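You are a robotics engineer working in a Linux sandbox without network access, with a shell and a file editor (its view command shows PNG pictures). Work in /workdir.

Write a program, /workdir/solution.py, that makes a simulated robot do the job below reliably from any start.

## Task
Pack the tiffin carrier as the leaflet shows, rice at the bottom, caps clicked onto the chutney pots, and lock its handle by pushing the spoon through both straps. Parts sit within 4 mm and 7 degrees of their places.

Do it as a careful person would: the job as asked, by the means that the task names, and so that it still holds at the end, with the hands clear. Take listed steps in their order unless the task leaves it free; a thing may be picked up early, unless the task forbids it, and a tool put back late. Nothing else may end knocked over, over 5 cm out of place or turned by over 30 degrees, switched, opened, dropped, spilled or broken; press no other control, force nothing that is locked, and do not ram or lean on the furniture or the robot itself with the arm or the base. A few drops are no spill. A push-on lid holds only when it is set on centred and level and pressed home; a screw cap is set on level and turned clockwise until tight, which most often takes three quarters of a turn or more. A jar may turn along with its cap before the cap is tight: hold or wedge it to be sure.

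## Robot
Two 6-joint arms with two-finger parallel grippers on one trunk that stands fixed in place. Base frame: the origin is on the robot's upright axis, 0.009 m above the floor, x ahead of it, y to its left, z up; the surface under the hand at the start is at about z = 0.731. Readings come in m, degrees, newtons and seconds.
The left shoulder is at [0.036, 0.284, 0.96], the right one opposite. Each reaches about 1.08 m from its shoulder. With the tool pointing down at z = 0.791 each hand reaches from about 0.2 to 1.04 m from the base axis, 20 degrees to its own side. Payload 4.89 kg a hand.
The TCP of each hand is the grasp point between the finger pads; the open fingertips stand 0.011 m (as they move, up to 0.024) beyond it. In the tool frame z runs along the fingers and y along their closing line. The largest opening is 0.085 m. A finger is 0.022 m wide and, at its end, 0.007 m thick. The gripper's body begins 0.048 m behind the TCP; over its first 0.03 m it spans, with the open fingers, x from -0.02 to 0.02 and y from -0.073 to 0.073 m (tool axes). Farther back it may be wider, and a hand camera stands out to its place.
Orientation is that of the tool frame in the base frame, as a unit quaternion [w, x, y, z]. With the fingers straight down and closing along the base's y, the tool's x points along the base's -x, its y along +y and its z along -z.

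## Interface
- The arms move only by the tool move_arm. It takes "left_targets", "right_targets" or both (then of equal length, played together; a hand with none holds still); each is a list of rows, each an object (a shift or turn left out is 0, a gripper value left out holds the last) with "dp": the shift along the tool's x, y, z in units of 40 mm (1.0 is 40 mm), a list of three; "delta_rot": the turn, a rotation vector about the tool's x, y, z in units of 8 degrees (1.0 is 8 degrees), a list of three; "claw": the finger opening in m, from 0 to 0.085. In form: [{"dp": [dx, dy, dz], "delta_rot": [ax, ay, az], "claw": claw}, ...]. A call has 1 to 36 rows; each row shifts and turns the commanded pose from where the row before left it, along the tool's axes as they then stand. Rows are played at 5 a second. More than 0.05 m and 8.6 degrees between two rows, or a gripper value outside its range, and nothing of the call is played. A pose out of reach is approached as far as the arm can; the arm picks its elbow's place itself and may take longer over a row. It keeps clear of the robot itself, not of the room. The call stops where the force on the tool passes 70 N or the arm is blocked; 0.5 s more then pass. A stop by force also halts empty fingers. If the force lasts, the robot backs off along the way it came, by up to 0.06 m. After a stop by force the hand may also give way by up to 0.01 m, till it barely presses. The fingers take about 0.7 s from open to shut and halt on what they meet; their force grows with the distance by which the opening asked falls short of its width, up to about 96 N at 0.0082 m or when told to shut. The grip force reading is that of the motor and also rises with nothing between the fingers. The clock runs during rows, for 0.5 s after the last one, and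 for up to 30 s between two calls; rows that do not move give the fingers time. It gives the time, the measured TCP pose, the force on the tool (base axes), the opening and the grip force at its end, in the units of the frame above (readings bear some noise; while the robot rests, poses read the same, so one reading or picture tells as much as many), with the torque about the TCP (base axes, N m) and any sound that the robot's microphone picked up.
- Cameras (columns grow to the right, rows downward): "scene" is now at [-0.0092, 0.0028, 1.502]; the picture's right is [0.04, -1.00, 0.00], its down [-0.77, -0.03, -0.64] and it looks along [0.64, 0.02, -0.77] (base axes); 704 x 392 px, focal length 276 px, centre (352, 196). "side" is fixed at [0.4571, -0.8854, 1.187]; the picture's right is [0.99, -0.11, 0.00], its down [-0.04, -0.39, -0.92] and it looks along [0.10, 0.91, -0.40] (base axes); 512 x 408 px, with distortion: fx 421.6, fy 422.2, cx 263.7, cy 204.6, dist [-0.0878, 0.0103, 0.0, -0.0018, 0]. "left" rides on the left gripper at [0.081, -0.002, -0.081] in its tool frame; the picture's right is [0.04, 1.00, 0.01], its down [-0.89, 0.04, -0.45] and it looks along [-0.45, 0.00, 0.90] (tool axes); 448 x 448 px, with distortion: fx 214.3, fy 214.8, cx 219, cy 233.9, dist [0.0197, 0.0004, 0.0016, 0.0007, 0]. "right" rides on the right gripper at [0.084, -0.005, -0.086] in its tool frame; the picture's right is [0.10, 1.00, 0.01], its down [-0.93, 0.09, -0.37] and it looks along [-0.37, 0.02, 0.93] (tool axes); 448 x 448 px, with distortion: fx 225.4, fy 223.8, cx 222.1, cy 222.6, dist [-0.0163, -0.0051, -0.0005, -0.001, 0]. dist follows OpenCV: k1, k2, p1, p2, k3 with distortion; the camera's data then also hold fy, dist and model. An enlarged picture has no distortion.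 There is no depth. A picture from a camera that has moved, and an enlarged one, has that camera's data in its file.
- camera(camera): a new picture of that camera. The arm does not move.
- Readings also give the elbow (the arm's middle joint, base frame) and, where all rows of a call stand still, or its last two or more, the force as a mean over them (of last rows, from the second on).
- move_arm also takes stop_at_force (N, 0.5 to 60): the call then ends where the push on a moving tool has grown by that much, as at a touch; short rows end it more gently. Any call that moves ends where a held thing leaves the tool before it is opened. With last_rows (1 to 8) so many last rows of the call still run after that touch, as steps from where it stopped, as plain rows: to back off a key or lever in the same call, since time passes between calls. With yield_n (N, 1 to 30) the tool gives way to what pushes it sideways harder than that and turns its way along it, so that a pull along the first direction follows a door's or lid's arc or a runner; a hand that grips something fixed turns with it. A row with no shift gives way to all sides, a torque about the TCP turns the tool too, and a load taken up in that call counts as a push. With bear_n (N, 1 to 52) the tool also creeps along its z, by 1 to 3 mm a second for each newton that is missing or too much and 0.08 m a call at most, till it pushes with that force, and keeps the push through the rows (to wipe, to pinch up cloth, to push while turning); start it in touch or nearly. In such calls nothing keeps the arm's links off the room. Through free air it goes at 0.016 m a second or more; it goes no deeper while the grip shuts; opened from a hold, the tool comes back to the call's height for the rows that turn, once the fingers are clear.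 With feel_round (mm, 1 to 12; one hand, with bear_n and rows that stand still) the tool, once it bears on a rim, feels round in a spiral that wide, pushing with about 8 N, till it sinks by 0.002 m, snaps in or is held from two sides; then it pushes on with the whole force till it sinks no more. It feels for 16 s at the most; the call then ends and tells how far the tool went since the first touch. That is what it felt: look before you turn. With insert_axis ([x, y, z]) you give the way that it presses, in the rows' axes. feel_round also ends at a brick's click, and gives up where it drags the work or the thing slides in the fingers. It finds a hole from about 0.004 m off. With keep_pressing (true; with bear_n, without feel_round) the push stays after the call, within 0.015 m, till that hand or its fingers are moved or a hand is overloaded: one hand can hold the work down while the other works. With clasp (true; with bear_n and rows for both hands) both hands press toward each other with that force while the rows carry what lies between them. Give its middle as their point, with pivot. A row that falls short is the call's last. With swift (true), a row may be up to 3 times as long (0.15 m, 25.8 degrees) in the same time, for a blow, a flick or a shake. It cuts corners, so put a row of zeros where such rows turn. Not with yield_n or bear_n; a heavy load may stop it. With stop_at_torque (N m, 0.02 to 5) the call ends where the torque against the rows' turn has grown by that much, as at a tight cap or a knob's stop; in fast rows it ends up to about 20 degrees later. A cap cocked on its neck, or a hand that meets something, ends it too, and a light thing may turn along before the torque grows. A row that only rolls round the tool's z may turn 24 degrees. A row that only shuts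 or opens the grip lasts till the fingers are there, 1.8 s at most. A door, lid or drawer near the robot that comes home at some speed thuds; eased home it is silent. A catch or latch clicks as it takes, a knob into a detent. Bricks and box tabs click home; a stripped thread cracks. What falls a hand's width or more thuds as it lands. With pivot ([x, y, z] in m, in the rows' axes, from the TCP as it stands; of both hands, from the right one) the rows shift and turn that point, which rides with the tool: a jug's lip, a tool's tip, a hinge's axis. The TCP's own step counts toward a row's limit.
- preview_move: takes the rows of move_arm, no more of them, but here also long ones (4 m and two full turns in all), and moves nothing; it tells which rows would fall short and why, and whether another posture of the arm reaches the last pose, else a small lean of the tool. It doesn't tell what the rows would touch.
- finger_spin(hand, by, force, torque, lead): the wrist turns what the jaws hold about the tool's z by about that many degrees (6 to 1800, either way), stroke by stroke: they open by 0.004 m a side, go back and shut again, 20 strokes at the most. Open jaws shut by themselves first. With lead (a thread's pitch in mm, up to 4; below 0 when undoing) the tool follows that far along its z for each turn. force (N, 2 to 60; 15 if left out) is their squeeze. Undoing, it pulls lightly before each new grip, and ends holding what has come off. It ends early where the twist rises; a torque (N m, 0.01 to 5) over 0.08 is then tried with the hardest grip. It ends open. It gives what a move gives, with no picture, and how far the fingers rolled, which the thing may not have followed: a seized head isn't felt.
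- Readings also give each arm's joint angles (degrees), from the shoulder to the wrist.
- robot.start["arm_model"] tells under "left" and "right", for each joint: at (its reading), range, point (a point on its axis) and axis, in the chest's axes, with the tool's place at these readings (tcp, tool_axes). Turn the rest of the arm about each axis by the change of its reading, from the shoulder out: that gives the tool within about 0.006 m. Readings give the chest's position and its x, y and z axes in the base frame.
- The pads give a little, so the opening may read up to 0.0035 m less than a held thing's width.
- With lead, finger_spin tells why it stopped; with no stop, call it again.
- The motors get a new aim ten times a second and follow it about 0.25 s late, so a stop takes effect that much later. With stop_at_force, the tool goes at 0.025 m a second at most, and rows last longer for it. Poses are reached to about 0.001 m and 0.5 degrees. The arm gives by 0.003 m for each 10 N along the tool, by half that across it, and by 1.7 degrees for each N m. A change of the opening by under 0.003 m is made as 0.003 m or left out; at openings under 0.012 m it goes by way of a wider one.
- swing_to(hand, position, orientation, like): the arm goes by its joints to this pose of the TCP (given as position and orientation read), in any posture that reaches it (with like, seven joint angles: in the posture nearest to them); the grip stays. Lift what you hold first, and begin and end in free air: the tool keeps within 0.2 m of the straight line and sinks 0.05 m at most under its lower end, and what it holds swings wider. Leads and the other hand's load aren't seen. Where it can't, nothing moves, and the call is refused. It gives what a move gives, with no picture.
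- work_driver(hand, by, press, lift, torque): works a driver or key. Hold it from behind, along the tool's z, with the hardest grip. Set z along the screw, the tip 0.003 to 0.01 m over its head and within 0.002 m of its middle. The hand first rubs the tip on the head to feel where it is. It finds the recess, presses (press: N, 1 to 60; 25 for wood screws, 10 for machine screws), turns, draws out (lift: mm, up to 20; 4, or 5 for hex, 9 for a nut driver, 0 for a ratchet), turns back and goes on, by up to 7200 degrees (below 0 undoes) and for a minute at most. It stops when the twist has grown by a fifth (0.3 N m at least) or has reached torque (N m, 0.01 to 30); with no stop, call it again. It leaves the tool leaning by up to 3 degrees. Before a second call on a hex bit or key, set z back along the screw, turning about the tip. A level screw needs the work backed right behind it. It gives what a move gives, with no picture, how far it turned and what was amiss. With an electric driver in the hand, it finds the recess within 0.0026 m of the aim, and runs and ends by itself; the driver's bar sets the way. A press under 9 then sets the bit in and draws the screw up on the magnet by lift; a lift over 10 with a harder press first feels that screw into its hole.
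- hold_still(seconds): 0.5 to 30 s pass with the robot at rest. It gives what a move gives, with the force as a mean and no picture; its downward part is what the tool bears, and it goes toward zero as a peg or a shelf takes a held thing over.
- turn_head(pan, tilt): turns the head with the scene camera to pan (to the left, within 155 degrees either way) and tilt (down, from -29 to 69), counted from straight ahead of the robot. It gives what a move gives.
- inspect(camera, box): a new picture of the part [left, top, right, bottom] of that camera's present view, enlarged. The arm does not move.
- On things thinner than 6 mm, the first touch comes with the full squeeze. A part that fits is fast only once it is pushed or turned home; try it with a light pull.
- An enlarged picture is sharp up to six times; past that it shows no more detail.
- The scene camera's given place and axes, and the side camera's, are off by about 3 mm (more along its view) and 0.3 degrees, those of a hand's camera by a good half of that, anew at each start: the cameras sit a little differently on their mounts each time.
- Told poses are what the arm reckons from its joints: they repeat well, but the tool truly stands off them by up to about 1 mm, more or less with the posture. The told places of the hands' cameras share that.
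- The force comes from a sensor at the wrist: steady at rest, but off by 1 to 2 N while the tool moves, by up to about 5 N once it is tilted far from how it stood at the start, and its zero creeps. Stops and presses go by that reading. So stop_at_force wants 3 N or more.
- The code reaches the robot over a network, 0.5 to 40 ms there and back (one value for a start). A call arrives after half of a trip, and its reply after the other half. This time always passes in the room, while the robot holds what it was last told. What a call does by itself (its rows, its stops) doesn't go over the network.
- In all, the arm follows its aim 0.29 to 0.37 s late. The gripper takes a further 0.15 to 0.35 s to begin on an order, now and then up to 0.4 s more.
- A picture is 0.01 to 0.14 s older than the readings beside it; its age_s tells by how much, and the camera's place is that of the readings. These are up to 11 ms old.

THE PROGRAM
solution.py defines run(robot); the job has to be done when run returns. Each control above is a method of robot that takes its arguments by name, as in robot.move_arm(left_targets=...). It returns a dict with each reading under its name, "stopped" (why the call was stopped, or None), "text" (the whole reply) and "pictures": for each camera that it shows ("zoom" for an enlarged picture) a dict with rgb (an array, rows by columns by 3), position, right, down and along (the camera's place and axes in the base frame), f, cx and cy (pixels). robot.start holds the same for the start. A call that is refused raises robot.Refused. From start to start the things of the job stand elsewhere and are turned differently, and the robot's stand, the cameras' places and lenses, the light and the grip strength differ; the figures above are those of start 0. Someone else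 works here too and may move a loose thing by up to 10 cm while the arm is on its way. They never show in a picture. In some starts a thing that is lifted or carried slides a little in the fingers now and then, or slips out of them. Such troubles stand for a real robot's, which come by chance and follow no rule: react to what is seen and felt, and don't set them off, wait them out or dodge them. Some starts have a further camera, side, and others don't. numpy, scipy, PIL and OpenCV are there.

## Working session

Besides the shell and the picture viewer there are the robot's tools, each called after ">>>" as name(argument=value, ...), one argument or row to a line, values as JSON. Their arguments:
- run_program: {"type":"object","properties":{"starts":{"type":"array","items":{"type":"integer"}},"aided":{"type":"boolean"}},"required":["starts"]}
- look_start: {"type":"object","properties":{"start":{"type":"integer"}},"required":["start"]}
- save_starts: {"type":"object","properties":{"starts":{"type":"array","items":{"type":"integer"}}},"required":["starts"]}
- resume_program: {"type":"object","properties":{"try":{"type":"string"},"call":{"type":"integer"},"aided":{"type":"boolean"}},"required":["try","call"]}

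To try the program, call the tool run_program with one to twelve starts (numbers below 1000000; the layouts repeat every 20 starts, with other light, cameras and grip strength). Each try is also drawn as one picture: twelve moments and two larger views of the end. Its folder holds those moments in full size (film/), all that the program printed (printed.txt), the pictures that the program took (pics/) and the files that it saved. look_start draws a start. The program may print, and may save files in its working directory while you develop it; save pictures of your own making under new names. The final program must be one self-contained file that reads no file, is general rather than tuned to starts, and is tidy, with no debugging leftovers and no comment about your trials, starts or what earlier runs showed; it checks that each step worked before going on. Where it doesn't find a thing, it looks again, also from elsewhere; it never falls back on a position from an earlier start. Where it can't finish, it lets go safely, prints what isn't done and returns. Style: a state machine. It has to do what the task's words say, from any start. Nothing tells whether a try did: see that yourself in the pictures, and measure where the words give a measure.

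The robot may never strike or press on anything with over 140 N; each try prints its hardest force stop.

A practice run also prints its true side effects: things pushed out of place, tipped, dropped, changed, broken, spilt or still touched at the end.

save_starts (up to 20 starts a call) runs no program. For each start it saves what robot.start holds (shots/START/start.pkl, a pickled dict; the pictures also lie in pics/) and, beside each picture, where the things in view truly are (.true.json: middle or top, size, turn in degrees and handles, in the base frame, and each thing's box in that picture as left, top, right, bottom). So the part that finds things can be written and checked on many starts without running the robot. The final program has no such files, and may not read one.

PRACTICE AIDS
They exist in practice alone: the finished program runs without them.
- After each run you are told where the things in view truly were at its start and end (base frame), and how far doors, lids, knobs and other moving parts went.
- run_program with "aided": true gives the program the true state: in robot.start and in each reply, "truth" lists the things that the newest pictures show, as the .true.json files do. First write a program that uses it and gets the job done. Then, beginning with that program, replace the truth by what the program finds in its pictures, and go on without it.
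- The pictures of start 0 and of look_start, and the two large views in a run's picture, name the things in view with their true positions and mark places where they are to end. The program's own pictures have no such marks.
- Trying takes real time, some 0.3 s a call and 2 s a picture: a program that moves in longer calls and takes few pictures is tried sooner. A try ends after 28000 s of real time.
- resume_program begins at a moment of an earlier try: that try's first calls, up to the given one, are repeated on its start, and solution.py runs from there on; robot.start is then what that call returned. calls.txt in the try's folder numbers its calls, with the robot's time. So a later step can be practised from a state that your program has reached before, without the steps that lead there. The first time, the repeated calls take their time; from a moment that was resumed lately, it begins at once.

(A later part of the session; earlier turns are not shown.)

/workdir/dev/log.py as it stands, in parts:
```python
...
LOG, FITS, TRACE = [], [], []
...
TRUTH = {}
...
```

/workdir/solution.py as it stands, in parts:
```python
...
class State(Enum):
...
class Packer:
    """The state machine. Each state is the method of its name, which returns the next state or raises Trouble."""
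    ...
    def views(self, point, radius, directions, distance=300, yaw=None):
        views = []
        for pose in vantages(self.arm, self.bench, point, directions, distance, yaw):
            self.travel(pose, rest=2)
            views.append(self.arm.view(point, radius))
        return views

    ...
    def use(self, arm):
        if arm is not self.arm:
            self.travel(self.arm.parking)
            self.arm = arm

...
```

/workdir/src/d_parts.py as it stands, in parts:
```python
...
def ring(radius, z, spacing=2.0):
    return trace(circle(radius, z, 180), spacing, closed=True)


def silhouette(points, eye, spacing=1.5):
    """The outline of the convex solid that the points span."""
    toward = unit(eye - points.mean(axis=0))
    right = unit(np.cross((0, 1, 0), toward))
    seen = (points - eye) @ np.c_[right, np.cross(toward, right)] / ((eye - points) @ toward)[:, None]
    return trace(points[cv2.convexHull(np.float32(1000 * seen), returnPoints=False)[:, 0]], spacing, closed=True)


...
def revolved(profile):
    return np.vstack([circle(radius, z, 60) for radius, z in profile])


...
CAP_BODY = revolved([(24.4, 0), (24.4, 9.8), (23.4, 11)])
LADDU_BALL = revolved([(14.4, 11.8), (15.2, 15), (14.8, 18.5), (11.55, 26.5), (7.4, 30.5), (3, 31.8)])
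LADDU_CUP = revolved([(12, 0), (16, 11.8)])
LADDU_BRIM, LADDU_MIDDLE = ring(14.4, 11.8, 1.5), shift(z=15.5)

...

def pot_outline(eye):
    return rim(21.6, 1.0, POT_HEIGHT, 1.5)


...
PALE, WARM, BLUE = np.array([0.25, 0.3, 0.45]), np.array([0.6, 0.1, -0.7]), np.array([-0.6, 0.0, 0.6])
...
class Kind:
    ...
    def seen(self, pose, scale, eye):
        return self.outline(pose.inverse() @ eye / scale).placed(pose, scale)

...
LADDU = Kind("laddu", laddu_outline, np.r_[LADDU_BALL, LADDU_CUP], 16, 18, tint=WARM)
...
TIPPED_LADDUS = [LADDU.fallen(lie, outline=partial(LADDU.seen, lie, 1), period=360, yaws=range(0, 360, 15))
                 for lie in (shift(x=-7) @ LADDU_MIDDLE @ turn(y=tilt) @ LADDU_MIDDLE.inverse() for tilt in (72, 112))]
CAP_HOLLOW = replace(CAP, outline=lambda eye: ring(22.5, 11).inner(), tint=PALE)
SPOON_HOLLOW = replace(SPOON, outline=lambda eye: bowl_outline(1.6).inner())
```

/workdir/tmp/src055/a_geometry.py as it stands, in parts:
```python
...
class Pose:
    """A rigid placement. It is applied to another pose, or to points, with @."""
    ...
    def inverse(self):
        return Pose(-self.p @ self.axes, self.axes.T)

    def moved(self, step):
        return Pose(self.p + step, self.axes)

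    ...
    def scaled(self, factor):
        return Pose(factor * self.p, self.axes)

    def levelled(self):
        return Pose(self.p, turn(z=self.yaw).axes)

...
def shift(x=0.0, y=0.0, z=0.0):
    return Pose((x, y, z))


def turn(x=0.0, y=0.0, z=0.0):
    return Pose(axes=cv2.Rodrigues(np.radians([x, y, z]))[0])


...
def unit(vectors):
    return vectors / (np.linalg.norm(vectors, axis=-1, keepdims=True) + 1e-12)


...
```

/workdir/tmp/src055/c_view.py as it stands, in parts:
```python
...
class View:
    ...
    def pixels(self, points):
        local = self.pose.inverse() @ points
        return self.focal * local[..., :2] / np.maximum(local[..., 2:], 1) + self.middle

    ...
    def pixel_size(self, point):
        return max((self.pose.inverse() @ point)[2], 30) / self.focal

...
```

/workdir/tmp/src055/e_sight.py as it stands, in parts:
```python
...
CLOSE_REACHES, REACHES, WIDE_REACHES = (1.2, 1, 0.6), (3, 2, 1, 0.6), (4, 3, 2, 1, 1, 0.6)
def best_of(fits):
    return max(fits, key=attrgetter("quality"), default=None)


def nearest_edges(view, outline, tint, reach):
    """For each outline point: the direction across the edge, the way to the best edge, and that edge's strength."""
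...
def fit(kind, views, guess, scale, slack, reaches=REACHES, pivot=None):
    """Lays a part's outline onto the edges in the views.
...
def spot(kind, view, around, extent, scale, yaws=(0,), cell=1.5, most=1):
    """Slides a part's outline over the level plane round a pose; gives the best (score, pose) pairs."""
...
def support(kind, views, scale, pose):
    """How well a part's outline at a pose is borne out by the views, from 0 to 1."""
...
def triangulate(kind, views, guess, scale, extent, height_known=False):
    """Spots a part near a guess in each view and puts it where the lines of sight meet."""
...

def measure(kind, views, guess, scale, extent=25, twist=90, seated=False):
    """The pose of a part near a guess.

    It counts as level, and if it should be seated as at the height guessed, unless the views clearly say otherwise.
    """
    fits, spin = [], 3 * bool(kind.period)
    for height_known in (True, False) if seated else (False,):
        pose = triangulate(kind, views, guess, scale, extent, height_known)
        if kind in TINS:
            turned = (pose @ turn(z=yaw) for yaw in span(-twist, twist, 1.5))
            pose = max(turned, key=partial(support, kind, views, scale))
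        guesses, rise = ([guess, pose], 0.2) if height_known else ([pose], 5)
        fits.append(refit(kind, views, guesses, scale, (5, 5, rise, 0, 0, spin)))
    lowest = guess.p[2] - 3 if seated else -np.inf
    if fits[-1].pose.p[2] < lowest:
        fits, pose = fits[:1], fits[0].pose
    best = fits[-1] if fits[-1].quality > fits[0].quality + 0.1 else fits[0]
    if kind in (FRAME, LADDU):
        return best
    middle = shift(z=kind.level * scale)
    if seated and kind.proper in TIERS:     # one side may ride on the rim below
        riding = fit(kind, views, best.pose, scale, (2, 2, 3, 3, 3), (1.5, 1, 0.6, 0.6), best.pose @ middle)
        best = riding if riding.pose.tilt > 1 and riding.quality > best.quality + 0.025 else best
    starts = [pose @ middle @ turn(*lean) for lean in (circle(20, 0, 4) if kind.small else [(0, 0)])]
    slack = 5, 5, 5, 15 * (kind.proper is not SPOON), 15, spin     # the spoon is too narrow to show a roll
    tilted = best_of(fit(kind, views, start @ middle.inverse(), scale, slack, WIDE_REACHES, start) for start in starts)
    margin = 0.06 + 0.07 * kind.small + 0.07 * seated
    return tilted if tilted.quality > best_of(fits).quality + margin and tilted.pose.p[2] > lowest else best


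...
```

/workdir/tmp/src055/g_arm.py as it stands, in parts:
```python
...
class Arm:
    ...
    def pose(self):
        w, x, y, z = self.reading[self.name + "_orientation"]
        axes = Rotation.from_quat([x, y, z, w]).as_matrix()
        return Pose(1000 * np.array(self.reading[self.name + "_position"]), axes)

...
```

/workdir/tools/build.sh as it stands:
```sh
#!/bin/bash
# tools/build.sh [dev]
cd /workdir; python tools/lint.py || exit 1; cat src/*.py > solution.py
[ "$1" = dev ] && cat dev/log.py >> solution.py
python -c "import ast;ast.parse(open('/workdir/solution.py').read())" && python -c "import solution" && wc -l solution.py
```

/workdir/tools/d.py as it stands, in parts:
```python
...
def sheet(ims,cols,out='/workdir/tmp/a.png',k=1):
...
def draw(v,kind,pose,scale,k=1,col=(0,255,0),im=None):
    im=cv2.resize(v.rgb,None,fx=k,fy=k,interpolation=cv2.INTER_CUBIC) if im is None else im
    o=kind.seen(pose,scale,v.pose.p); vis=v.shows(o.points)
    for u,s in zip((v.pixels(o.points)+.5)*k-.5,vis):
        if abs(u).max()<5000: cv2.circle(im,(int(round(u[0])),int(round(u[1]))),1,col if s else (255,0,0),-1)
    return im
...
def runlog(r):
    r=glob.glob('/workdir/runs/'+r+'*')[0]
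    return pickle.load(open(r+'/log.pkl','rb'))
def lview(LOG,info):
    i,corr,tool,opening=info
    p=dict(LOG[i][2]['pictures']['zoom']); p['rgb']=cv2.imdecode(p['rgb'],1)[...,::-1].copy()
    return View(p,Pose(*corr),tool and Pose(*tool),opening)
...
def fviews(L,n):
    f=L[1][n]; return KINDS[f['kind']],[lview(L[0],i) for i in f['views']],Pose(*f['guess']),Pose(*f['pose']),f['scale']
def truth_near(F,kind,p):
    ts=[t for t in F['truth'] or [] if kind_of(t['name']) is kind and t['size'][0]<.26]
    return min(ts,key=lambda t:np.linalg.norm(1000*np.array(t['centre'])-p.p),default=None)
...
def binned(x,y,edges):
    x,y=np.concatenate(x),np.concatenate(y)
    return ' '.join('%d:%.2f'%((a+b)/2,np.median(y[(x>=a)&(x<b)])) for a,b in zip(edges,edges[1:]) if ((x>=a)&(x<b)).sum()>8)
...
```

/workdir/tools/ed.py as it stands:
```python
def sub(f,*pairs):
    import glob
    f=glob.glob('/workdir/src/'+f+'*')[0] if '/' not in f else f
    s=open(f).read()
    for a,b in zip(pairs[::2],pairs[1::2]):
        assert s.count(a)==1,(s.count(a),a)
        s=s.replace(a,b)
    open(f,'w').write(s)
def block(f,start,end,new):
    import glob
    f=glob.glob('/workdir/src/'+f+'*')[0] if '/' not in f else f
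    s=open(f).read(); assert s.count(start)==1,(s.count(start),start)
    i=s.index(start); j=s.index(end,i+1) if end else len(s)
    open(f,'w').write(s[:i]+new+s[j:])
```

```bash
cd /workdir && cat > tmp/exp_laddu.py <<'E'

_ch = Packer.choose
def _choose(self):
    _ch(self)
    t = [t for t in self.robot.start["truth"] if t["name"] == "laddu"]
    t = min(t, key=lambda t: t["centre"][0]); P = 1000 * np.array(t["centre"]); print(t)
    for arm in self.arms:
        self.use(arm)
        for d in ((0, 0, 1), (0, .28, 1), (0, -.28, 1), (.3, 0, 1), (-.3, 0, 1), (0, .9 * arm.side, 1)):
            try:
                v = self.views(P, 60, [d], 260)[0]
                FITS.append(dict(who="x", kind="laddu", views=[v.info], truth=TRUTH["now"], scale=self.bench.scale, board=self.bench.board.p))
            except Trouble as e: print(e)
    return State.FINISH
Packer.choose = _choose
E
bash tools/build.sh dev && cat tmp/exp_laddu.py >> solution.py; cat tools/d.py
```

```text
unused TIPPED_LADDUS
2313 solution.py
import sys,pickle,glob,fnmatch,json,types
import numpy as np,cv2
np.set_printoptions(precision=2,suppress=True,linewidth=200)
for _f in sorted(glob.glob('/workdir/src/*.py')): exec(compile(open(_f).read(),_f,'exec'))
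def data(run):
    return pickle.load(open(run+'/data.pkl','rb'))
def mkview(e,corr=Pose()):
    return View(e['pic'],corr,e['tool'] and Pose(*e['tool']),e['opening'])
def sheet(ims,cols,out='/workdir/tmp/a.png',k=1):
    if k!=1: ims=[cv2.resize(i,None,fx=k,fy=k,interpolation=cv2.INTER_AREA) for i in ims]
    rows=[ims[i:i+cols] for i in range(0,len(ims),cols)]
    W=max(sum(i.shape[1] for i in r) for r in rows); Hh=sum(max(i.shape[0] for i in r) for r in rows)
    M=np.zeros((Hh,W,3),np.uint8); y=0
    for r in rows:
        x=0
        for i in r: M[y:y+i.shape[0],x:x+i.shape[1]]=i if i.ndim==3 else i[...,None]; x+=i.shape[1]
        y+=max(i.shape[0] for i in r)
    cv2.imwrite(out,M[...,::-1])
def label(im,t):
    im=np.ascontiguousarray(im).copy(); cv2.putText(im,str(t),(3,16),0,0.55,(255,255,0),1); return im
def kind_of(name):
    for k,K in (('rice','RICE_TIN'),('quartered','QUARTERED_TIN'),('green','GREEN_TIN'),('frame','FRAME'),('idli','IDLI'),('chutney','POT'),('cap','CAP'),('laddu','LADDU'),('lid','LID'),('handle','HANDLE'),('spoon','SPOON')):
        if k in name: return globals()[K]
def tpose(t): return turn(z=t.get('yaw',0)).moved(1000*np.array(t['centre'])-(0,0,500*t['size'][2]))
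def draw(v,kind,pose,scale,k=1,col=(0,255,0),im=None):
    im=cv2.resize(v.rgb,None,fx=k,fy=k,interpolation=cv2.INTER_CUBIC) if im is None else im
    o=kind.seen(pose,scale,v.pose.p); vis=v.shows(o.points)
    for u,s in zip((v.pixels(o.points)+.5)*k-.5,vis):
        if abs(u).max()<5000: cv2.circle(im,(int(round(u[0])),int(round(u[1]))),1,col if s else (255,0,0),-1)
    return im
RUNS=sorted(glob.glob('/workdir/runs/01[67]_*'),key=lambda r:r[-1])
def things_of(D):
    out={}
    for e in D:
        for t in e['truth'] or []:
            if t['size'][0]<.25: out[t['name'],tuple(np.round(t['centre'],2))]=t
    return list(out.values())
CAL=pickle.load(open('/workdir/tmp/cal.pkl','rb'))
def cview(r,e): return mkview(e,Pose(*CAL[r[-1],e['cam']][:2]) if e['cam']!='scene' else Pose())
CAL0=pickle.load(open('/workdir/tmp/cal0.pkl','rb'))
def old(run):
    return {e['tag']:e for e in pickle.load(open('/workdir/runs/%s_start0/log.pkl'%run,'rb'))}
def oview(e):
    c=CAL0.get(e['cam'],np.zeros(6)); corr=turn(*np.degrees(c[3:6])).moved(1000*c[:3])
    return View(e['pic'],corr,otool(e) if e['cam']==e['hand'] else None,min(85,1000*e['w']))
def otool(e): return Pose(1000*e['p'],e['R'])

def runlog(r):
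    r=glob.glob('/workdir/runs/'+r+'*')[0]
    return pickle.load(open(r+'/log.pkl','rb'))
def lview(LOG,info):
    i,corr,tool,opening=info
    p=dict(LOG[i][2]['pictures']['zoom']); p['rgb']=cv2.imdecode(p['rgb'],1)[...,::-1].copy()
    return View(p,Pose(*corr),tool and Pose(*tool),opening)
KINDS={k.name:k for k in list(globals().values())[::-1] if isinstance(k,Kind)}|{n:k for n,k in list(globals().items()) if isinstance(k,Kind)}
def fviews(L,n):
    f=L[1][n]; return KINDS[f['kind']],[lview(L[0],i) for i in f['views']],Pose(*f['guess']),Pose(*f['pose']),f['scale']
def truth_near(F,kind,p):
    ts=[t for t in F['truth'] or [] if kind_of(t['name']) is kind and t['size'][0]<.26]
    return min(ts,key=lambda t:np.linalg.norm(1000*np.array(t['centre'])-p.p),default=None)
def supportfn(kind,v,pose,s,reach=1.2):
    o=kind.seen(pose,s,v.pose.p); o=o[v.shows(o.points)]
    a,e,st=nearest_edges(v,o,kind.tint,reach); ok=st>2
    n=a@pose.axes; n*=np.sign(np.sum(n*(pose.inverse()@o.points-UP*kind.level*s),1))[:,None]
    return np.degrees(np.arcsin(n[ok,2])),(e*np.sum(n*(a@pose.axes),1))[ok]/s
def binned(x,y,edges):
    x,y=np.concatenate(x),np.concatenate(y)
    return ' '.join('%d:%.2f'%((a+b)/2,np.median(y[(x>=a)&(x<b)])) for a,b in zip(edges,edges[1:]) if ((x>=a)&(x<b)).sum()>8)
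import io,zlib
def snap(run,call=None,L=None):
    S=(L or runlog(run))[2]
    if call is None: return sorted(S)
    class U(pickle.Unpickler):
        def persistent_load(self, i):
            return {"kind": lambda: KINDS[i[1]], "robot": lambda: None, "class": lambda: globals()[i[1]], "rgb": lambda: np.zeros(i[1], np.uint8)}[i[0]]()
    return U(io.BytesIO(zlib.decompress(S[max(c for c in S if c<=call)]))).load()[0]
def upgrade(P):
    for a in getattr(P,"arms",()):
        if not hasattr(a,'helpers'): a.helpers={}; a.wrist=-UP*a.hand_length
        if not hasattr(a,'margin'): a.margin=0.
    if hasattr(P,'arms'):
        P.arms[1].other,P.arms[0].other=P.arms
        if P.bench and not hasattr(P.bench,'rests'): P.bench.rests=next((p.home for p in P.bench.parts+[P.part] if p and p.kind is SPOON),None)
    return P
_snap=snap
def snap(*a,**k): return upgrade(_snap(*a,**k))
def desc(g_): return "%s yaw %.0f pitch %.0f roll %.0f" % (g_.p.round(),(g_ @ turn(y=180)).yaw, np.degrees(np.arcsin(g_.axes[2, 0])), np.degrees(np.arcsin(g_.axes[2, 1])))
```

>>> run_program(
  starts=[11,17,57],
  aided=true,
)

```text
start 11: the program ran to its end; ended at 143 s after 82 calls; force stops 0; side effects: none; picture: runs/058_start11/film.png
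truly, at the start (base frame, m): lemon rice tin middle [0.619, -0.161, 0.779], turned 62.0 degrees; quartered tiffin tin middle [0.577, 0.194, 0.779], turned -65.0 degrees; green lined tiffin tin middle [0.739, 0.205, 0.779], turned -87.0 degrees; small idli middle [0.592, -0.334, 0.766], turned -52.0 degrees; small idli middle [0.796, 0.447, 0.755], turned -78.0 degrees; small idli middle [0.694, 0.431, 0.755], turned -113.0 degrees; small idli middle [0.618, 0.371, 0.766], turned 149.0 degrees; chutney pot middle [0.51, 0.345, 0.769], turned 40.0 degrees; laddu middle [0.677, 0.106, 0.771], turned -110.0 degrees; chutney pot middle [0.727, -0.297, 0.769], turned -11.0 degrees; laddu middle [0.475, 0.047, 0.758], turned 110.0 degrees; tiffin lid middle [0.778, -0.187, 0.764], turned -101.0 degrees; tiffin carrier handle middle [0.617, 0.037, 0.783], turned -60.0 degrees; long locking spoon middle [0.566, 0.013, 0.768], turned -72.0 degrees; blue pot cap middle [0.659, -0.329, 0.761], turned -85.0 degrees; blue pot cap middle [0.929, -0.228, 0.749], turned -84.0 degrees
truly, at the end (base frame, m): lemon rice tin middle [0.619, -0.161, 0.779], turned 62.0 degrees; quartered tiffin tin middle [0.577, 0.194, 0.779], turned -65.0 degrees; green lined tiffin tin middle [0.739, 0.205, 0.779], turned -87.0 degrees; small idli middle [0.592, -0.334, 0.766], turned -52.0 degrees; small idli middle [0.796, 0.447, 0.755], turned -78.0 degrees; small idli middle [0.694, 0.431, 0.755], turned -113.0 degrees; small idli middle [0.618, 0.371, 0.766], turned 149.0 degrees; chutney pot middle [0.51, 0.345, 0.769], turned 40.0 degrees; laddu middle [0.677, 0.106, 0.771], turned -110.0 degrees; chutney pot middle [0.727, -0.297, 0.769], turned -11.0 degrees; laddu middle [0.475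, 0.047, 0.758], turned 110.0 degrees; tiffin lid middle [0.778, -0.187, 0.764], turned -101.0 degrees; tiffin carrier handle middle [0.617, 0.037, 0.783], turned -60.0 degrees; long locking spoon middle [0.566, 0.013, 0.768], turned -72.0 degrees; blue pot cap middle [0.659, -0.329, 0.761], turned -85.0 degrees; blue pot cap middle [0.929, -0.228, 0.749], turned -84.0 degrees
{'name': 'laddu', 'centre': [0.475, 0.047, 0.758], 'size': [0.033, 0.033, 0.032], 'yaw': 110.0, 'tilt': 113, 'foot_top_z': [0.732, 0.785]}
Not done: rice tin, quartered tin, idli 1, idli 2, idli 3, idli 4, green tin, pot 1, pot 2, cap 1, cap 2, laddu 1, laddu 2, lid, handle, spoon
real 90 s, cpu 8 s, calls 83

start 17: the program ran to its end; ended at 122 s after 82 calls; force stops 0; side effects: none; picture: runs/058_start17/film.png
truly, at the start (base frame, m): lemon rice tin middle [0.562, -0.203, 0.78], turned -103.0 degrees; quartered tiffin tin middle [0.551, 0.199, 0.78], turned 7.0 degrees; green lined tiffin tin middle [0.736, 0.215, 0.78], turned 95.0 degrees; small idli middle [0.493, 0.316, 0.767], turned -94.0 degrees; small idli middle [0.594, 0.379, 0.767], turned -137.0 degrees; small idli middle [0.679, 0.32, 0.767], turned -89.0 degrees; small idli middle [0.516, -0.333, 0.767], turned 24.0 degrees; chutney pot middle [0.779, 0.32, 0.77], turned -81.0 degrees; laddu middle [0.558, 0.338, 0.773], turned -107.0 degrees; chutney pot middle [0.699, -0.328, 0.77], turned 146.0 degrees; laddu middle [0.447, -0.054, 0.759], turned -84.0 degrees; tiffin lid middle [0.727, -0.227, 0.765], turned 155.0 degrees; tiffin carrier handle middle [0.596, 0.025, 0.785], turned -99.0 degrees; long locking spoon middle [0.531, -0.009, 0.77], turned -79.0 degrees; blue pot cap middle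 [0.614, -0.316, 0.762], turned 39.0 degrees; blue pot cap middle [0.874, -0.318, 0.75], turned -103.0 degrees
truly, at the end (base frame, m): lemon rice tin middle [0.562, -0.203, 0.78], turned -103.0 degrees; quartered tiffin tin middle [0.551, 0.199, 0.78], turned 7.0 degrees; green lined tiffin tin middle [0.736, 0.215, 0.78], turned 95.0 degrees; small idli middle [0.493, 0.316, 0.767], turned -94.0 degrees; small idli middle [0.594, 0.379, 0.767], turned -137.0 degrees; small idli middle [0.679, 0.32, 0.767], turned -89.0 degrees; small idli middle [0.516, -0.333, 0.767], turned 24.0 degrees; chutney pot middle [0.779, 0.32, 0.77], turned -81.0 degrees; laddu middle [0.558, 0.338, 0.773], turned -107.0 degrees; chutney pot middle [0.699, -0.328, 0.77], turned 146.0 degrees; laddu middle [0.447, -0.054, 0.759], turned -84.0 degrees; tiffin lid middle [0.727, -0.227, 0.765], turned 155.0 degrees; tiffin carrier handle middle [0.596, 0.025, 0.785], turned -99.0 degrees; long locking spoon middle [0.531, -0.009, 0.77], turned -79.0 degrees; blue pot cap middle [0.614, -0.316, 0.762], turned 39.0 degrees; blue pot cap middle [0.874, -0.318, 0.75], turned -103.0 degrees
{'name': 'laddu', 'centre': [0.447, -0.054, 0.759], 'size': [0.034, 0.034, 0.034], 'yaw': -84.0, 'tilt': 112, 'foot_top_z': [0.735, 0.784]}
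Not done: rice tin, quartered tin, idli 1, idli 2, idli 3, idli 4, green tin, pot 1, pot 2, cap 1, cap 2, laddu 1, laddu 2, lid, handle, spoon
real 78 s, cpu 9 s, calls 83

start 57: the program ran to its end; ended at 121 s after 82 calls; force stops 0; side effects: none; picture: runs/058_start57/film.png
truly, at the start (base frame, m): lemon rice tin middle [0.562, -0.203, 0.78], turned -103.0 degrees; quartered tiffin tin middle [0.551, 0.199, 0.78], turned 7.0 degrees; green lined tiffin tin middle [0.736, 0.215, 0.78], turned 95.0 degrees; small idli middle [0.493, 0.316, 0.767], turned -94.0 degrees; small idli middle [0.594, 0.379, 0.767], turned -137.0 degrees; small idli middle [0.679, 0.32, 0.767], turned -89.0 degrees; small idli middle [0.516, -0.333, 0.767], turned 24.0 degrees; chutney pot middle [0.779, 0.32, 0.77], turned -81.0 degrees; laddu middle [0.558, 0.338, 0.773], turned -107.0 degrees; chutney pot middle [0.699, -0.328, 0.77], turned 146.0 degrees; laddu middle [0.462, -0.054, 0.761], turned -91.0 degrees; tiffin lid middle [0.727, -0.227, 0.765], turned 155.0 degrees; tiffin carrier handle middle [0.596, 0.025, 0.785], turned -99.0 degrees; long locking spoon middle [0.531, -0.009, 0.77], turned -79.0 degrees; blue pot cap middle [0.614, -0.316, 0.762], turned 39.0 degrees; blue pot cap middle [0.874, -0.318, 0.75], turned -103.0 degrees
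truly, at the end (base frame, m): lemon rice tin middle [0.562, -0.203, 0.78], turned -103.0 degrees; quartered tiffin tin middle [0.551, 0.199, 0.78], turned 7.0 degrees; green lined tiffin tin middle [0.736, 0.215, 0.78], turned 95.0 degrees; small idli middle [0.493, 0.316, 0.767], turned -94.0 degrees; small idli middle [0.594, 0.379, 0.767], turned -137.0 degrees; small idli middle [0.679, 0.32, 0.767], turned -89.0 degrees; small idli middle [0.516, -0.333, 0.767], turned 24.0 degrees; chutney pot middle [0.779, 0.32, 0.77], turned -81.0 degrees; laddu middle [0.558, 0.338, 0.773], turned -107.0 degrees; chutney pot middle [0.699, -0.328, 0.77], turned 146.0 degrees; laddu middle [0.462, -0.054, 0.761], turned -91.0 degrees; tiffin lid middle [0.727, -0.227, 0.765], turned 155.0 degrees; tiffin carrier handle middle [0.596, 0.025, 0.785], turned -99.0 degrees; long locking spoon middle [0.531, -0.009, 0.77], turned -79.0 degrees; blue pot cap middle [0.614, -0.316, 0.762], turned 39.0 degrees; blue pot cap middle [0.874, -0.318, 0.75], turned -103.0 degrees
{'name': 'laddu', 'centre': [0.462, -0.054, 0.761], 'size': [0.034, 0.034, 0.034], 'yaw': -91.0, 'tilt': 72, 'foot_top_z': [0.737, 0.785]}
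Not done: rice tin, quartered tin, idli 1, idli 2, idli 3, idli 4, green tin, pot 1, pot 2, cap 1, cap 2, laddu 1, laddu 2, lid, handle, spoon
real 76 s, cpu 9 s, calls 83
```

```bash
cd /workdir && cat > tmp/lc.py <<'E'
import sys; sys.path.insert(0,'tools')
from d import *
ims=[]
for r in ('058_start11','058_start17','058_start57'):
    L=runlog(r); F=[f for f in L[1] if f['who']=='x']; s=F[0]['scale']; V=[lview(L[0],f['views'][0]) for f in F]
    t=min([t for t in F[0]['truth'] if t['name']=='laddu'],key=lambda t:t['centre'][0]); P=1000*np.array(t['centre'])
    M=LADDU_MIDDLE.scaled(s)
    best=best_of(fit(LADDU,V,turn(z=h).moved(P)@turn(y=t['tilt'])@M.inverse(),s,(2,2,2,0,0.1,10),WIDE_REACHES,turn(z=h).moved(P)) for h in range(150,220,10))
    print(r,s,best.quality,(best.pose@M).p-P,best.pose.tilt,best.pose.axes[:,2],'h over table',(best.pose@M).p[2]-F[0]['board'][2]+11.3*s)
    for v in [V[i] for i in (0,1,2,4,5,11)]:
        k=3; im=draw(v,LADDU,best.pose,s,k); im=draw(v,replace(LADDU,outline=partial(silhouette,LADDU_CUP)),best.pose,s,k,(0,200,255),im)
        c=(v.pixels(P)*k).astype(int); h=int(26*k/v.pixel_size(P))
        ims.append(cv2.resize(im[c[1]-h:c[1]+h,c[0]-h:c[0]+h],(320,320),interpolation=cv2.INTER_AREA))
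sheet(ims,6)
E
python tmp/lc.py
```

```text
058_start11 1.0196948131417976 0.5078976570138218 [ 0.2  -0.14  1.56] 113.0006600221257 [-0.92  0.   -0.39] h over table 15.098446830353543
058_start17 1.061089635874971 0.529707562287463 [ 1.52 -0.04  1.33] 112.00347512475086 [-0.92  0.11 -0.37] h over table 15.25409676328909
058_start57 1.0610897199848728 0.7378965801419939 [0.39 0.04 0.37] 72.0076702156063 [-0.95 -0.04  0.31] h over table 16.733443918992073
```

View /workdir/tmp/a.png

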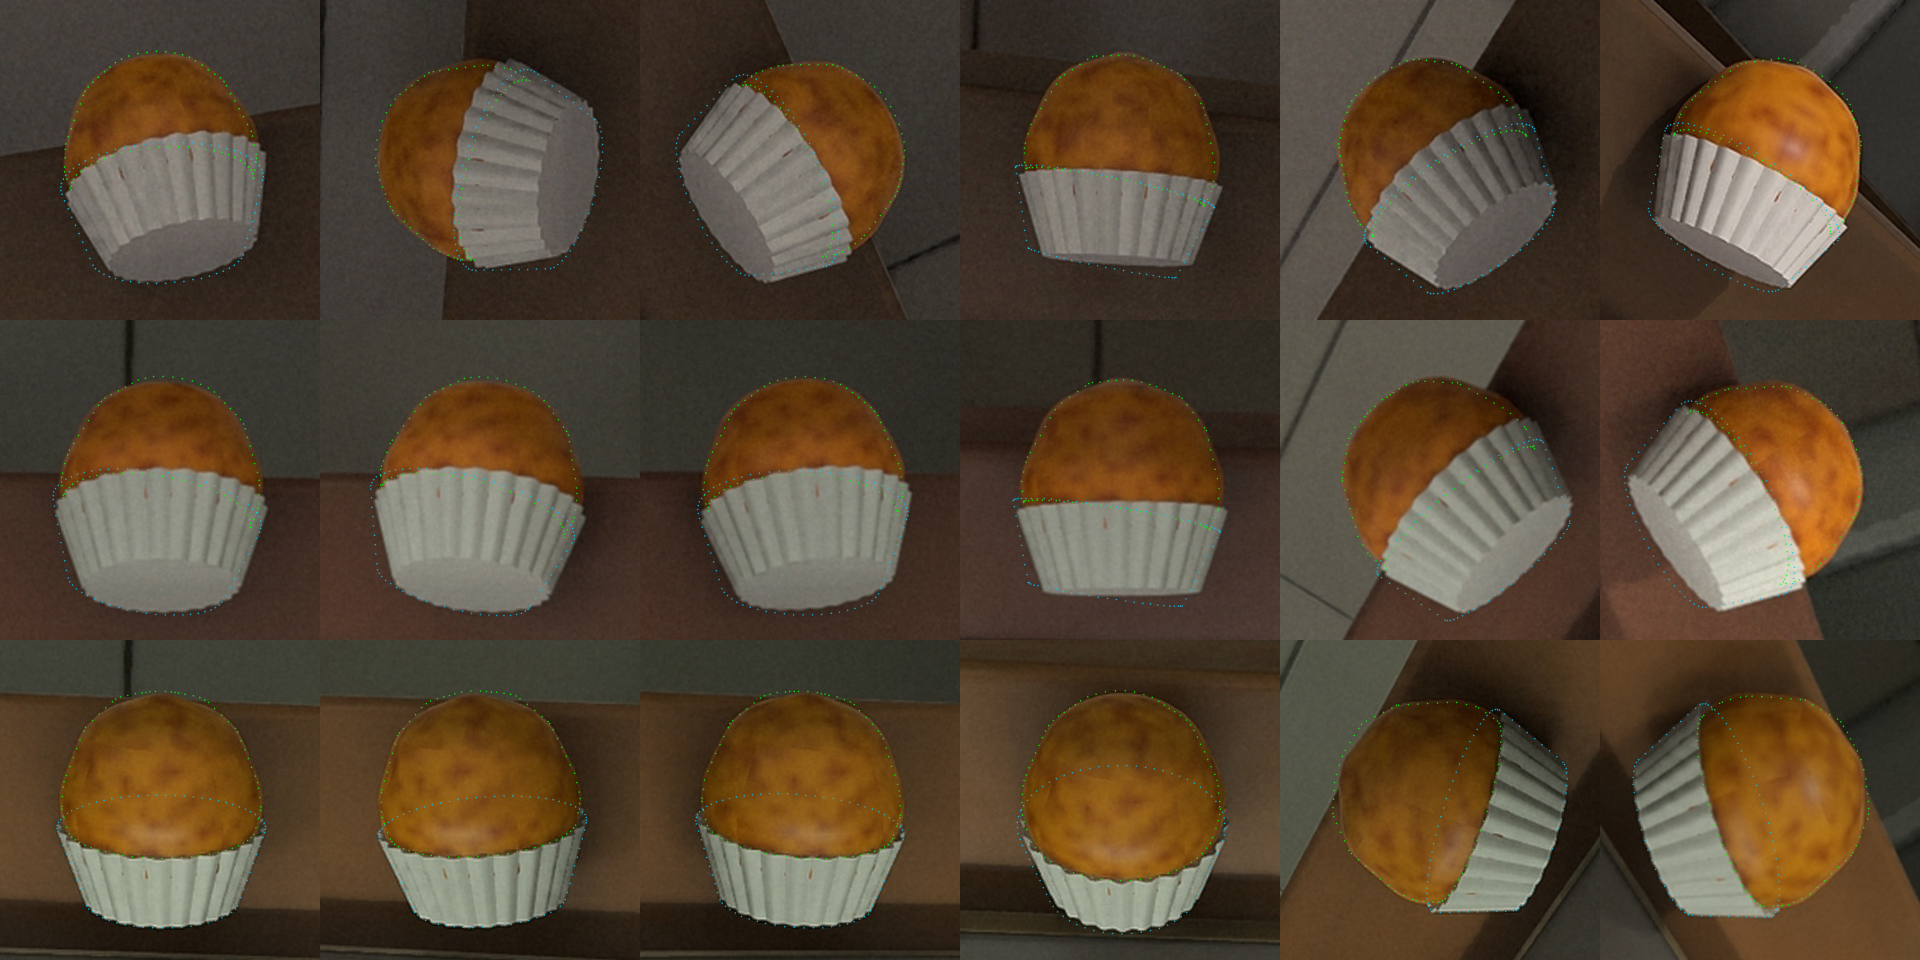

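```bash
cd /workdir && cat > tmp/ld.py <<'E'
import sys; sys.path.insert(0,'tools')
import d
from d import *
D=[]
for r in ('058_start11','058_start17','058_start57'):
    L=runlog(r); F=[f for f in L[1] if f['who']=='x']; s=F[0]['scale']; V=[lview(L[0],f['views'][0]) for f in F]
    t=min([t for t in F[0]['truth'] if t['name']=='laddu'],key=lambda t:t['centre'][0]); D.append((r,s,V,t))
def test(profile,brim):
    d.LADDU_BALL=revolved(profile); d.LADDU_BRIM=ring(*brim,1.5); X,Y,B=[],[],[]
    for r,s,V,t in D:
        P=1000*np.array(t['centre']); M=LADDU_MIDDLE.scaled(s)
        best=best_of(fit(LADDU,V,turn(z=h).moved(P)@turn(y=t['tilt'])@M.inverse(),s,(2,2,2,0,5,10),WIDE_REACHES,turn(z=h).moved(P)) for h in (175,185))
        print('  ',r,'%.2f'%best.quality,(best.pose@M).p-P,'tilt %.1f head %.1f'%(best.pose.tilt,np.degrees(np.arctan2(best.pose.axes[1,2],best.pose.axes[0,2]))%360))
        for v in V:
            o=LADDU.seen(best.pose,s,v.pose.p); a,e,st=nearest_edges(v,o,WARM,1.5); z=(best.pose.inverse()@o.points)[:,2]/s
            X.append(z[st>2]); Y.append(e[st>2]/s)
    print(binned(X,Y,[11,11.89,14,16,18,20,22,24,26,28,29,30,31,32]))
test([(14.4, 11.8), (15.2, 15), (14.8, 18.5), (11.55, 26.5), (7.4, 30.5), (3, 31.8)],(14.4,11.8))
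test([(14.4, 11.8), (15.2, 15), (14.8, 18.5), (11.55, 26.5), (7.4, 30.5), (3, 31.8)],(15.4,11.8))
test([(15.1, 11.8), (15.2, 15), (14.8, 18.5), (11.4, 26.2), (6.8, 30), (2, 31.6)],(15.4,11.8))
test([(15.1, 11.8), (15.2, 14.5), (14.7, 18.5), (11.4, 26.2), (6.8, 30), (2, 31.6)],(15.4,11.4))
E
python tmp/ld.py
```

```text
   058_start11 0.60 [-0.07  0.09  1.47] tilt 118.4 head 188.7
   058_start17 0.61 [1.18 0.22 1.14] tilt 117.4 head 181.4
   058_start57 0.79 [0.94 0.07 0.36] tilt 75.1 head 182.8
11:-0.22 12:0.07 15:0.20 17:0.32 19:0.20 21:0.25 23:0.26 25:0.20 27:-0.01 28:0.02 29:-0.18 30:-0.57 31:-0.09
   058_start11 0.68 [-0.08  0.07  1.3 ] tilt 116.6 head 188.7
   058_start17 0.68 [1.09 0.24 0.76] tilt 115.2 head 182.0
   058_start57 0.73 [0.89 0.05 0.2 ] tilt 76.2 head 182.5
11:-0.23 12:0.14 15:0.27 17:0.32 19:0.20 21:0.22 23:0.23 25:0.17 27:-0.04 28:-0.05 29:-0.28 30:-0.65 31:-0.20
   058_start11 0.77 [-0.56  0.01  0.96] tilt 114.5 head 188.7
   058_start17 0.77 [0.67 0.23 0.5 ] tilt 113.6 head 182.1
   058_start57 0.81 [0.26 0.01 0.24] tilt 73.6 head 182.2
11:-0.12 12:-0.07 15:0.27 17:0.22 19:0.04 21:0.11 23:0.18 25:0.09 27:-0.02 28:-0.01 29:-0.27 30:-0.47 31:-0.27
   058_start11 0.74 [-0.59 -0.    0.99] tilt 115.9 head 188.8
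   058_start17 0.74 [0.65 0.22 0.53] tilt 115.0 head 182.2
   058_start57 0.76 [0.25 0.02 0.28] tilt 75.3 head 182.5
11:-0.21 12:-0.06 15:0.30 17:0.29 19:0.13 21:0.18 23:0.18 25:0.14 27:-0.04 28:-0.01 29:-0.26 30:-0.47 31:-0.27
```

```bash
cd /workdir && python - <<'E'
import sys; sys.path.insert(0,'tools')
from ed import *
sub('d_','[(14.4, 11.8), (15.2, 15), (14.8, 18.5), (11.55, 26.5), (7.4, 30.5), (3, 31.8)]','[(15.1, 11.8), (15.2, 15), (14.8, 18.5), (11.4, 26.2), (6.8, 30), (2, 31.6)]','ring(14.4, 11.8, 1.5)','ring(15.4, 11.8, 1.5)')
sub('e_','''def measure(kind,''','''def measure_tipped(form, views, guess, scale):
    """The pose of a laddu near a guess, supposing that it lies on its side."""
    _, pose = spot(form, views[0], guess.levelled(), (30, 30), scale, form.yaws)[0]
    pose = triangulate(form, views, pose, scale, 20)
    slack = 5, 5, 5, 0, 10, 10
    return fit(LADDU, views, pose @ form.lie.scaled(scale), scale, slack, WIDE_REACHES, pose @ LADDU_MIDDLE)


def measure(kind,''')
E
cat > tmp/le.py <<'E'
import sys; sys.path.insert(0,'tools')
import d
from d import *
from multiprocessing import Pool
cv2.setNumThreads(1)
OLD=[(14.4, 11.8), (15.2, 15), (14.8, 18.5), (11.55, 26.5), (7.4, 30.5), (3, 31.8)]
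NEW=[(15.1, 11.8), (15.2, 15), (14.8, 18.5), (11.4, 26.2), (6.8, 30), (2, 31.6)]
MID=[(14.7, 11.8), (15.2, 15), (14.8, 18.5), (11.45, 26.3), (7, 30.1), (2, 31.7)]
def job(r):
    L=runlog(r); out=[]
    for n,F in enumerate(L[1]):
        if F['kind']!='laddu' or F['who'] not in('look','check','take'): continue
        k,V,g,p,s=fviews(L,n); t=truth_near(F,LADDU,p)
        if not t or F['quality']<.3: continue
        P=1000*np.array(t['centre']); row=[]
        for prof,b in ((OLD,14.4),(MID,15),(NEW,15.4)):
            d.LADDU_BALL=revolved(prof); d.LADDU_BRIM=ring(b,11.8,1.5)
            f=fit(LADDU,V,g,s,(1,1,1)) if F['who']=='take' else measure(LADDU,V,g,s,12,6,True) if F['who']=='check' else measure(LADDU,V,g,s)
            row.append(np.r_[f.quality,f.pose@(0,0,500*t['size'][2])-P])
        tp=best_of(measure_tipped(fm,V,g,s) for fm in TIPPED_LADDUS) if F['who']!='take' else None
        out.append((r,n,F['who'],np.array(row),tp and (tp.quality,tp.pose.tilt),t['tilt']))
    return out
if __name__=='__main__':
    R=sum(Pool(2).map(job,[r[14:] for r in sorted(glob.glob('/workdir/runs/05[245]_*'))]),[]); pickle.dump(R,open('tmp/le.pkl','wb'))
    for w in('look','take','check'):
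        A=np.array([r[3] for r in R if r[2]==w]); print(w,len(A)); print(' mean',A.mean(0).ravel()); print(' sd  ',A.std(0).ravel()); print(' min q',A[:,:,0].min(0))
    for r in sorted([r for r in R if r[4]],key=lambda r:r[3][2,0]-r[4][0])[:8]: print(r[:3],r[3][:,0],np.array(r[4]),r[5])
    print('tilts at check',sorted(r[5] for r in R if r[2]=='check')[-10:])
E
time python tmp/le.py
```

```text
look 117
 mean [0.89 0.05 0.14 0.45 0.86 0.07 0.13 0.69 0.81 0.08 0.12 0.72]
 sd   [0.06 0.58 0.45 0.68 0.07 0.57 0.44 0.82 0.09 0.59 0.45 0.86]
 min q [0.61 0.61 0.52]
take 60
 mean [ 0.91 -0.22  0.2   0.78  0.92  0.03  0.08  0.75  0.89  0.18  0.02  0.79]
 sd   [0.04 0.53 0.57 0.61 0.03 0.47 0.49 0.57 0.02 0.51 0.58 0.55]
 min q [0.74 0.81 0.8 ]
check 60
 mean [ 0.79 -0.09  0.16 -0.2   0.78 -0.08  0.16 -0.21  0.74 -0.05  0.16 -0.21]
 sd   [0.05 0.52 0.5  0.45 0.05 0.53 0.5  0.44 0.05 0.54 0.48 0.44]
 min q [0.67 0.67 0.62]
('055_start204', 4, 'look') [0.84 0.74 0.64] [ 0.76 65.31] 0
('052_start164', 4, 'look') [0.86 0.73 0.66] [ 0.76 71.66] 0
('054_start182', 69, 'look') [0.96 0.86 0.75] [ 0.82 66.3 ] 0
('054_start183', 132, 'check') [0.72 0.71 0.62] [ 0.69 62.62] 1
('054_start183', 144, 'check') [0.73 0.71 0.64] [ 0.71 65.53] 1
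('052_start167', 119, 'look') [0.87 0.82 0.72] [ 0.78 64.1 ] 0
('054_start188', 133, 'check') [0.76 0.74 0.68] [ 0.73 62.96] 0
('055_start201', 12, 'look') [0.8  0.74 0.64] [ 0.7  61.77] 0
tilts at check [0, 0, 0, 0, 0, 0, 0, 0, 1, 1]
real	0m44.440s
user	1m25.307s
sys	0m0.623s
```

```bash
cd /workdir && python - <<'E'
import sys; sys.path.insert(0,'tools')
from ed import *
block('d_','LADDU_BALL = ','def pot_outline','''LADDU_BALL = revolved([(14.4, 11.8), (15.2, 15), (14.8, 18.5), (11.55, 26.5), (7, 30.1), (2, 31.7)])
LADDU_CUP = revolved([(12, 0), (16, 11.8)])
LADDU_MIDDLE = shift(z=15.5)


def brim_outline(eye):
    """Where a laddu's ball goes out of sight in its paper cup. From above, that is a little within the brim."""
    brim = ring(15.4 - max(unit(eye)[2], 0), 11.8, 1.5)
    return brim[np.sum((brim.points - LADDU_MIDDLE.p) * (eye - brim.points), axis=1) > 0]


def laddu_outline(eye):
    ball = silhouette(LADDU_BALL, eye)
    return ball[ball.points[:, 2] > 11.9] + brim_outline(eye)


''')
sub('d_','''CAP_HOLLOW = ''','''LADDU_BRIM = replace(LADDU, outline=brim_outline, tint=WARM / 3)     # too faint a tint for the ball's mottling to count
CAP_HOLLOW = ''')
E
cat > tmp/le.py <<'E'
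import sys; sys.path.insert(0,'tools')
import d
from d import *
from multiprocessing import Pool
cv2.setNumThreads(1)
def tip(V,g,s):
    fs=[measure_tipped(fm,V,g,s) for fm in TIPPED_LADDUS]
    return fs,np.array([(f.quality,f.pose.tilt,support(LADDU_BRIM,V,s,f.pose)) for f in fs])
def job(r):
    L=runlog(r); out=[]
    for n,F in enumerate(L[1]):
        if F['kind']!='laddu' or F['who'] not in('look','check','take'): continue
        k,V,g,p,s=fviews(L,n); t=truth_near(F,LADDU,p)
        if not t or F['quality']<.3: continue
        P=1000*np.array(t['centre'])
        f=fit(LADDU,V,g,s,(1,1,1)) if F['who']=='take' else measure(LADDU,V,g,s,12,6,True) if F['who']=='check' else measure(LADDU,V,g,s)
        out.append((r,n,F['who'],np.r_[F['quality'],f.quality,f.pose@(0,0,500*t['size'][2])-P,f.pose.tilt],tip(V,g,s)[1] if F['who']!='take' else None))
    return out
if __name__=='__main__':
    R=sum(Pool(2).map(job,[r[14:] for r in sorted(glob.glob('/workdir/runs/05[245]_*'))]),[])
    for w in('look','take','check'):
        A=np.array([r[3] for r in R if r[2]==w]); print(w,len(A),' mean',A.mean(0),' sd  ',A.std(0),' min q',A[:,1].min())
    for r in sorted([r for r in R if r[4] is not None],key=lambda r:-r[4][:,2].max())[:8]: print(r[:3],r[3][1].round(2),r[4].ravel())
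    for r in ('058_start11','058_start17','058_start57'):
        L=runlog(r); F=[f for f in L[1] if f['who']=='x']; s=F[0]['scale']; V=[lview(L[0],f['views'][0]) for f in F]
        t=min([t for t in F[0]['truth'] if t['name']=='laddu'],key=lambda t:t['centre'][0]); P=1000*np.array(t['centre'])
        for a in (1,3,7,9):
            g=Pose(np.r_[P[:2]+(-12,3),F[0]['board'][2]]); fs,T=tip(V[a:a+2],g,s); m=measure(LADDU,V[a:a+2],g,s)
            print(r,'%.2f %.0f'%(m.quality,m.pose.tilt),T.ravel(),m.pose@(0,0,15.5*s)-P)
E
time python tmp/le.py
```

```text
look 117  mean [0.9  0.89 0.05 0.14 0.47 0.  ]  sd   [0.06 0.06 0.58 0.45 0.7  0.  ]  min q 0.6148294001552468
take 60  mean [ 0.91  0.91 -0.15  0.17  0.72  0.  ]  sd   [0.04 0.04 0.5  0.52 0.61 0.  ]  min q 0.7394689634116259
check 60  mean [ 0.79  0.79 -0.09  0.16 -0.2   0.  ]  sd   [0.05 0.05 0.52 0.5  0.45 0.  ]  min q 0.667675129739994
('052_start163', 4, 'look') 0.82 [ 0.79 59.49  0.86  0.52 97.22  0.21]
('052_start166', 6, 'look') 0.83 [  0.79  58.7    0.82   0.52 106.48   0.11]
('052_start167', 63, 'look') 0.91 [  0.76  61.33   0.8    0.54 113.73   0.06]
('054_start185', 5, 'look') 0.92 [ 0.83 58.31  0.77  0.54 88.45  0.21]
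('055_start207', 63, 'look') 0.91 [  0.8   60.38   0.75   0.59 110.13   0.12]
('054_start182', 69, 'look') 0.95 [  0.86  63.65   0.71   0.7  110.47   0.17]
('054_start185', 70, 'look') 0.95 [  0.81  60.34   0.71   0.57 114.12   0.05]
('055_start205', 63, 'look') 0.92 [  0.82  61.06   0.69   0.57 115.01   0.06]
058_start11 0.48 0 [  0.46  74.1    0.03   0.81 115.95   0.55] [-0.89  0.04  1.36]
058_start11 0.47 0 [  0.45  68.03   0.07   0.8  115.94   0.58] [-1.14 -0.01  0.74]
058_start11 0.44 0 [  0.43  74.83   0.04   0.74 115.44   0.58] [-1.16 -0.22  1.58]
058_start11 0.41 0 [  0.42  76.57   0.07   0.76 115.82   0.6 ] [-1.48 -0.48  1.95]
058_start17 0.46 0 [  0.41  68.64   0.07   0.74 115.31   0.54] [0.4  0.18 0.01]
058_start17 0.46 0 [  0.43  71.8    0.08   0.78 115.65   0.56] [0.26 0.16 0.97]
058_start17 0.47 0 [  0.47  70.74   0.03   0.77 115.09   0.6 ] [0.06 0.12 0.52]
058_start17 0.47 0 [  0.43  77.45   0.08   0.78 114.65   0.63] [-0.06  0.37  0.55]
058_start57 0.54 0 [  0.84  74.62   0.69   0.2  110.32   0.04] [-0.21 -0.04  1.38]
058_start57 0.51 0 [  0.81  72.92   0.74   0.28 107.51   0.1 ] [-0.94  0.2   0.74]
058_start57 0.55 0 [  0.86  74.23   0.69   0.23 106.53   0.05] [-0.25  0.11  0.39]
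058_start57 0.53 0 [  0.86  73.31   0.7    0.3  105.09   0.13] [-0.26 -0.08  0.8 ]
real	0m37.608s
user	1m12.703s
sys	0m0.397s
```

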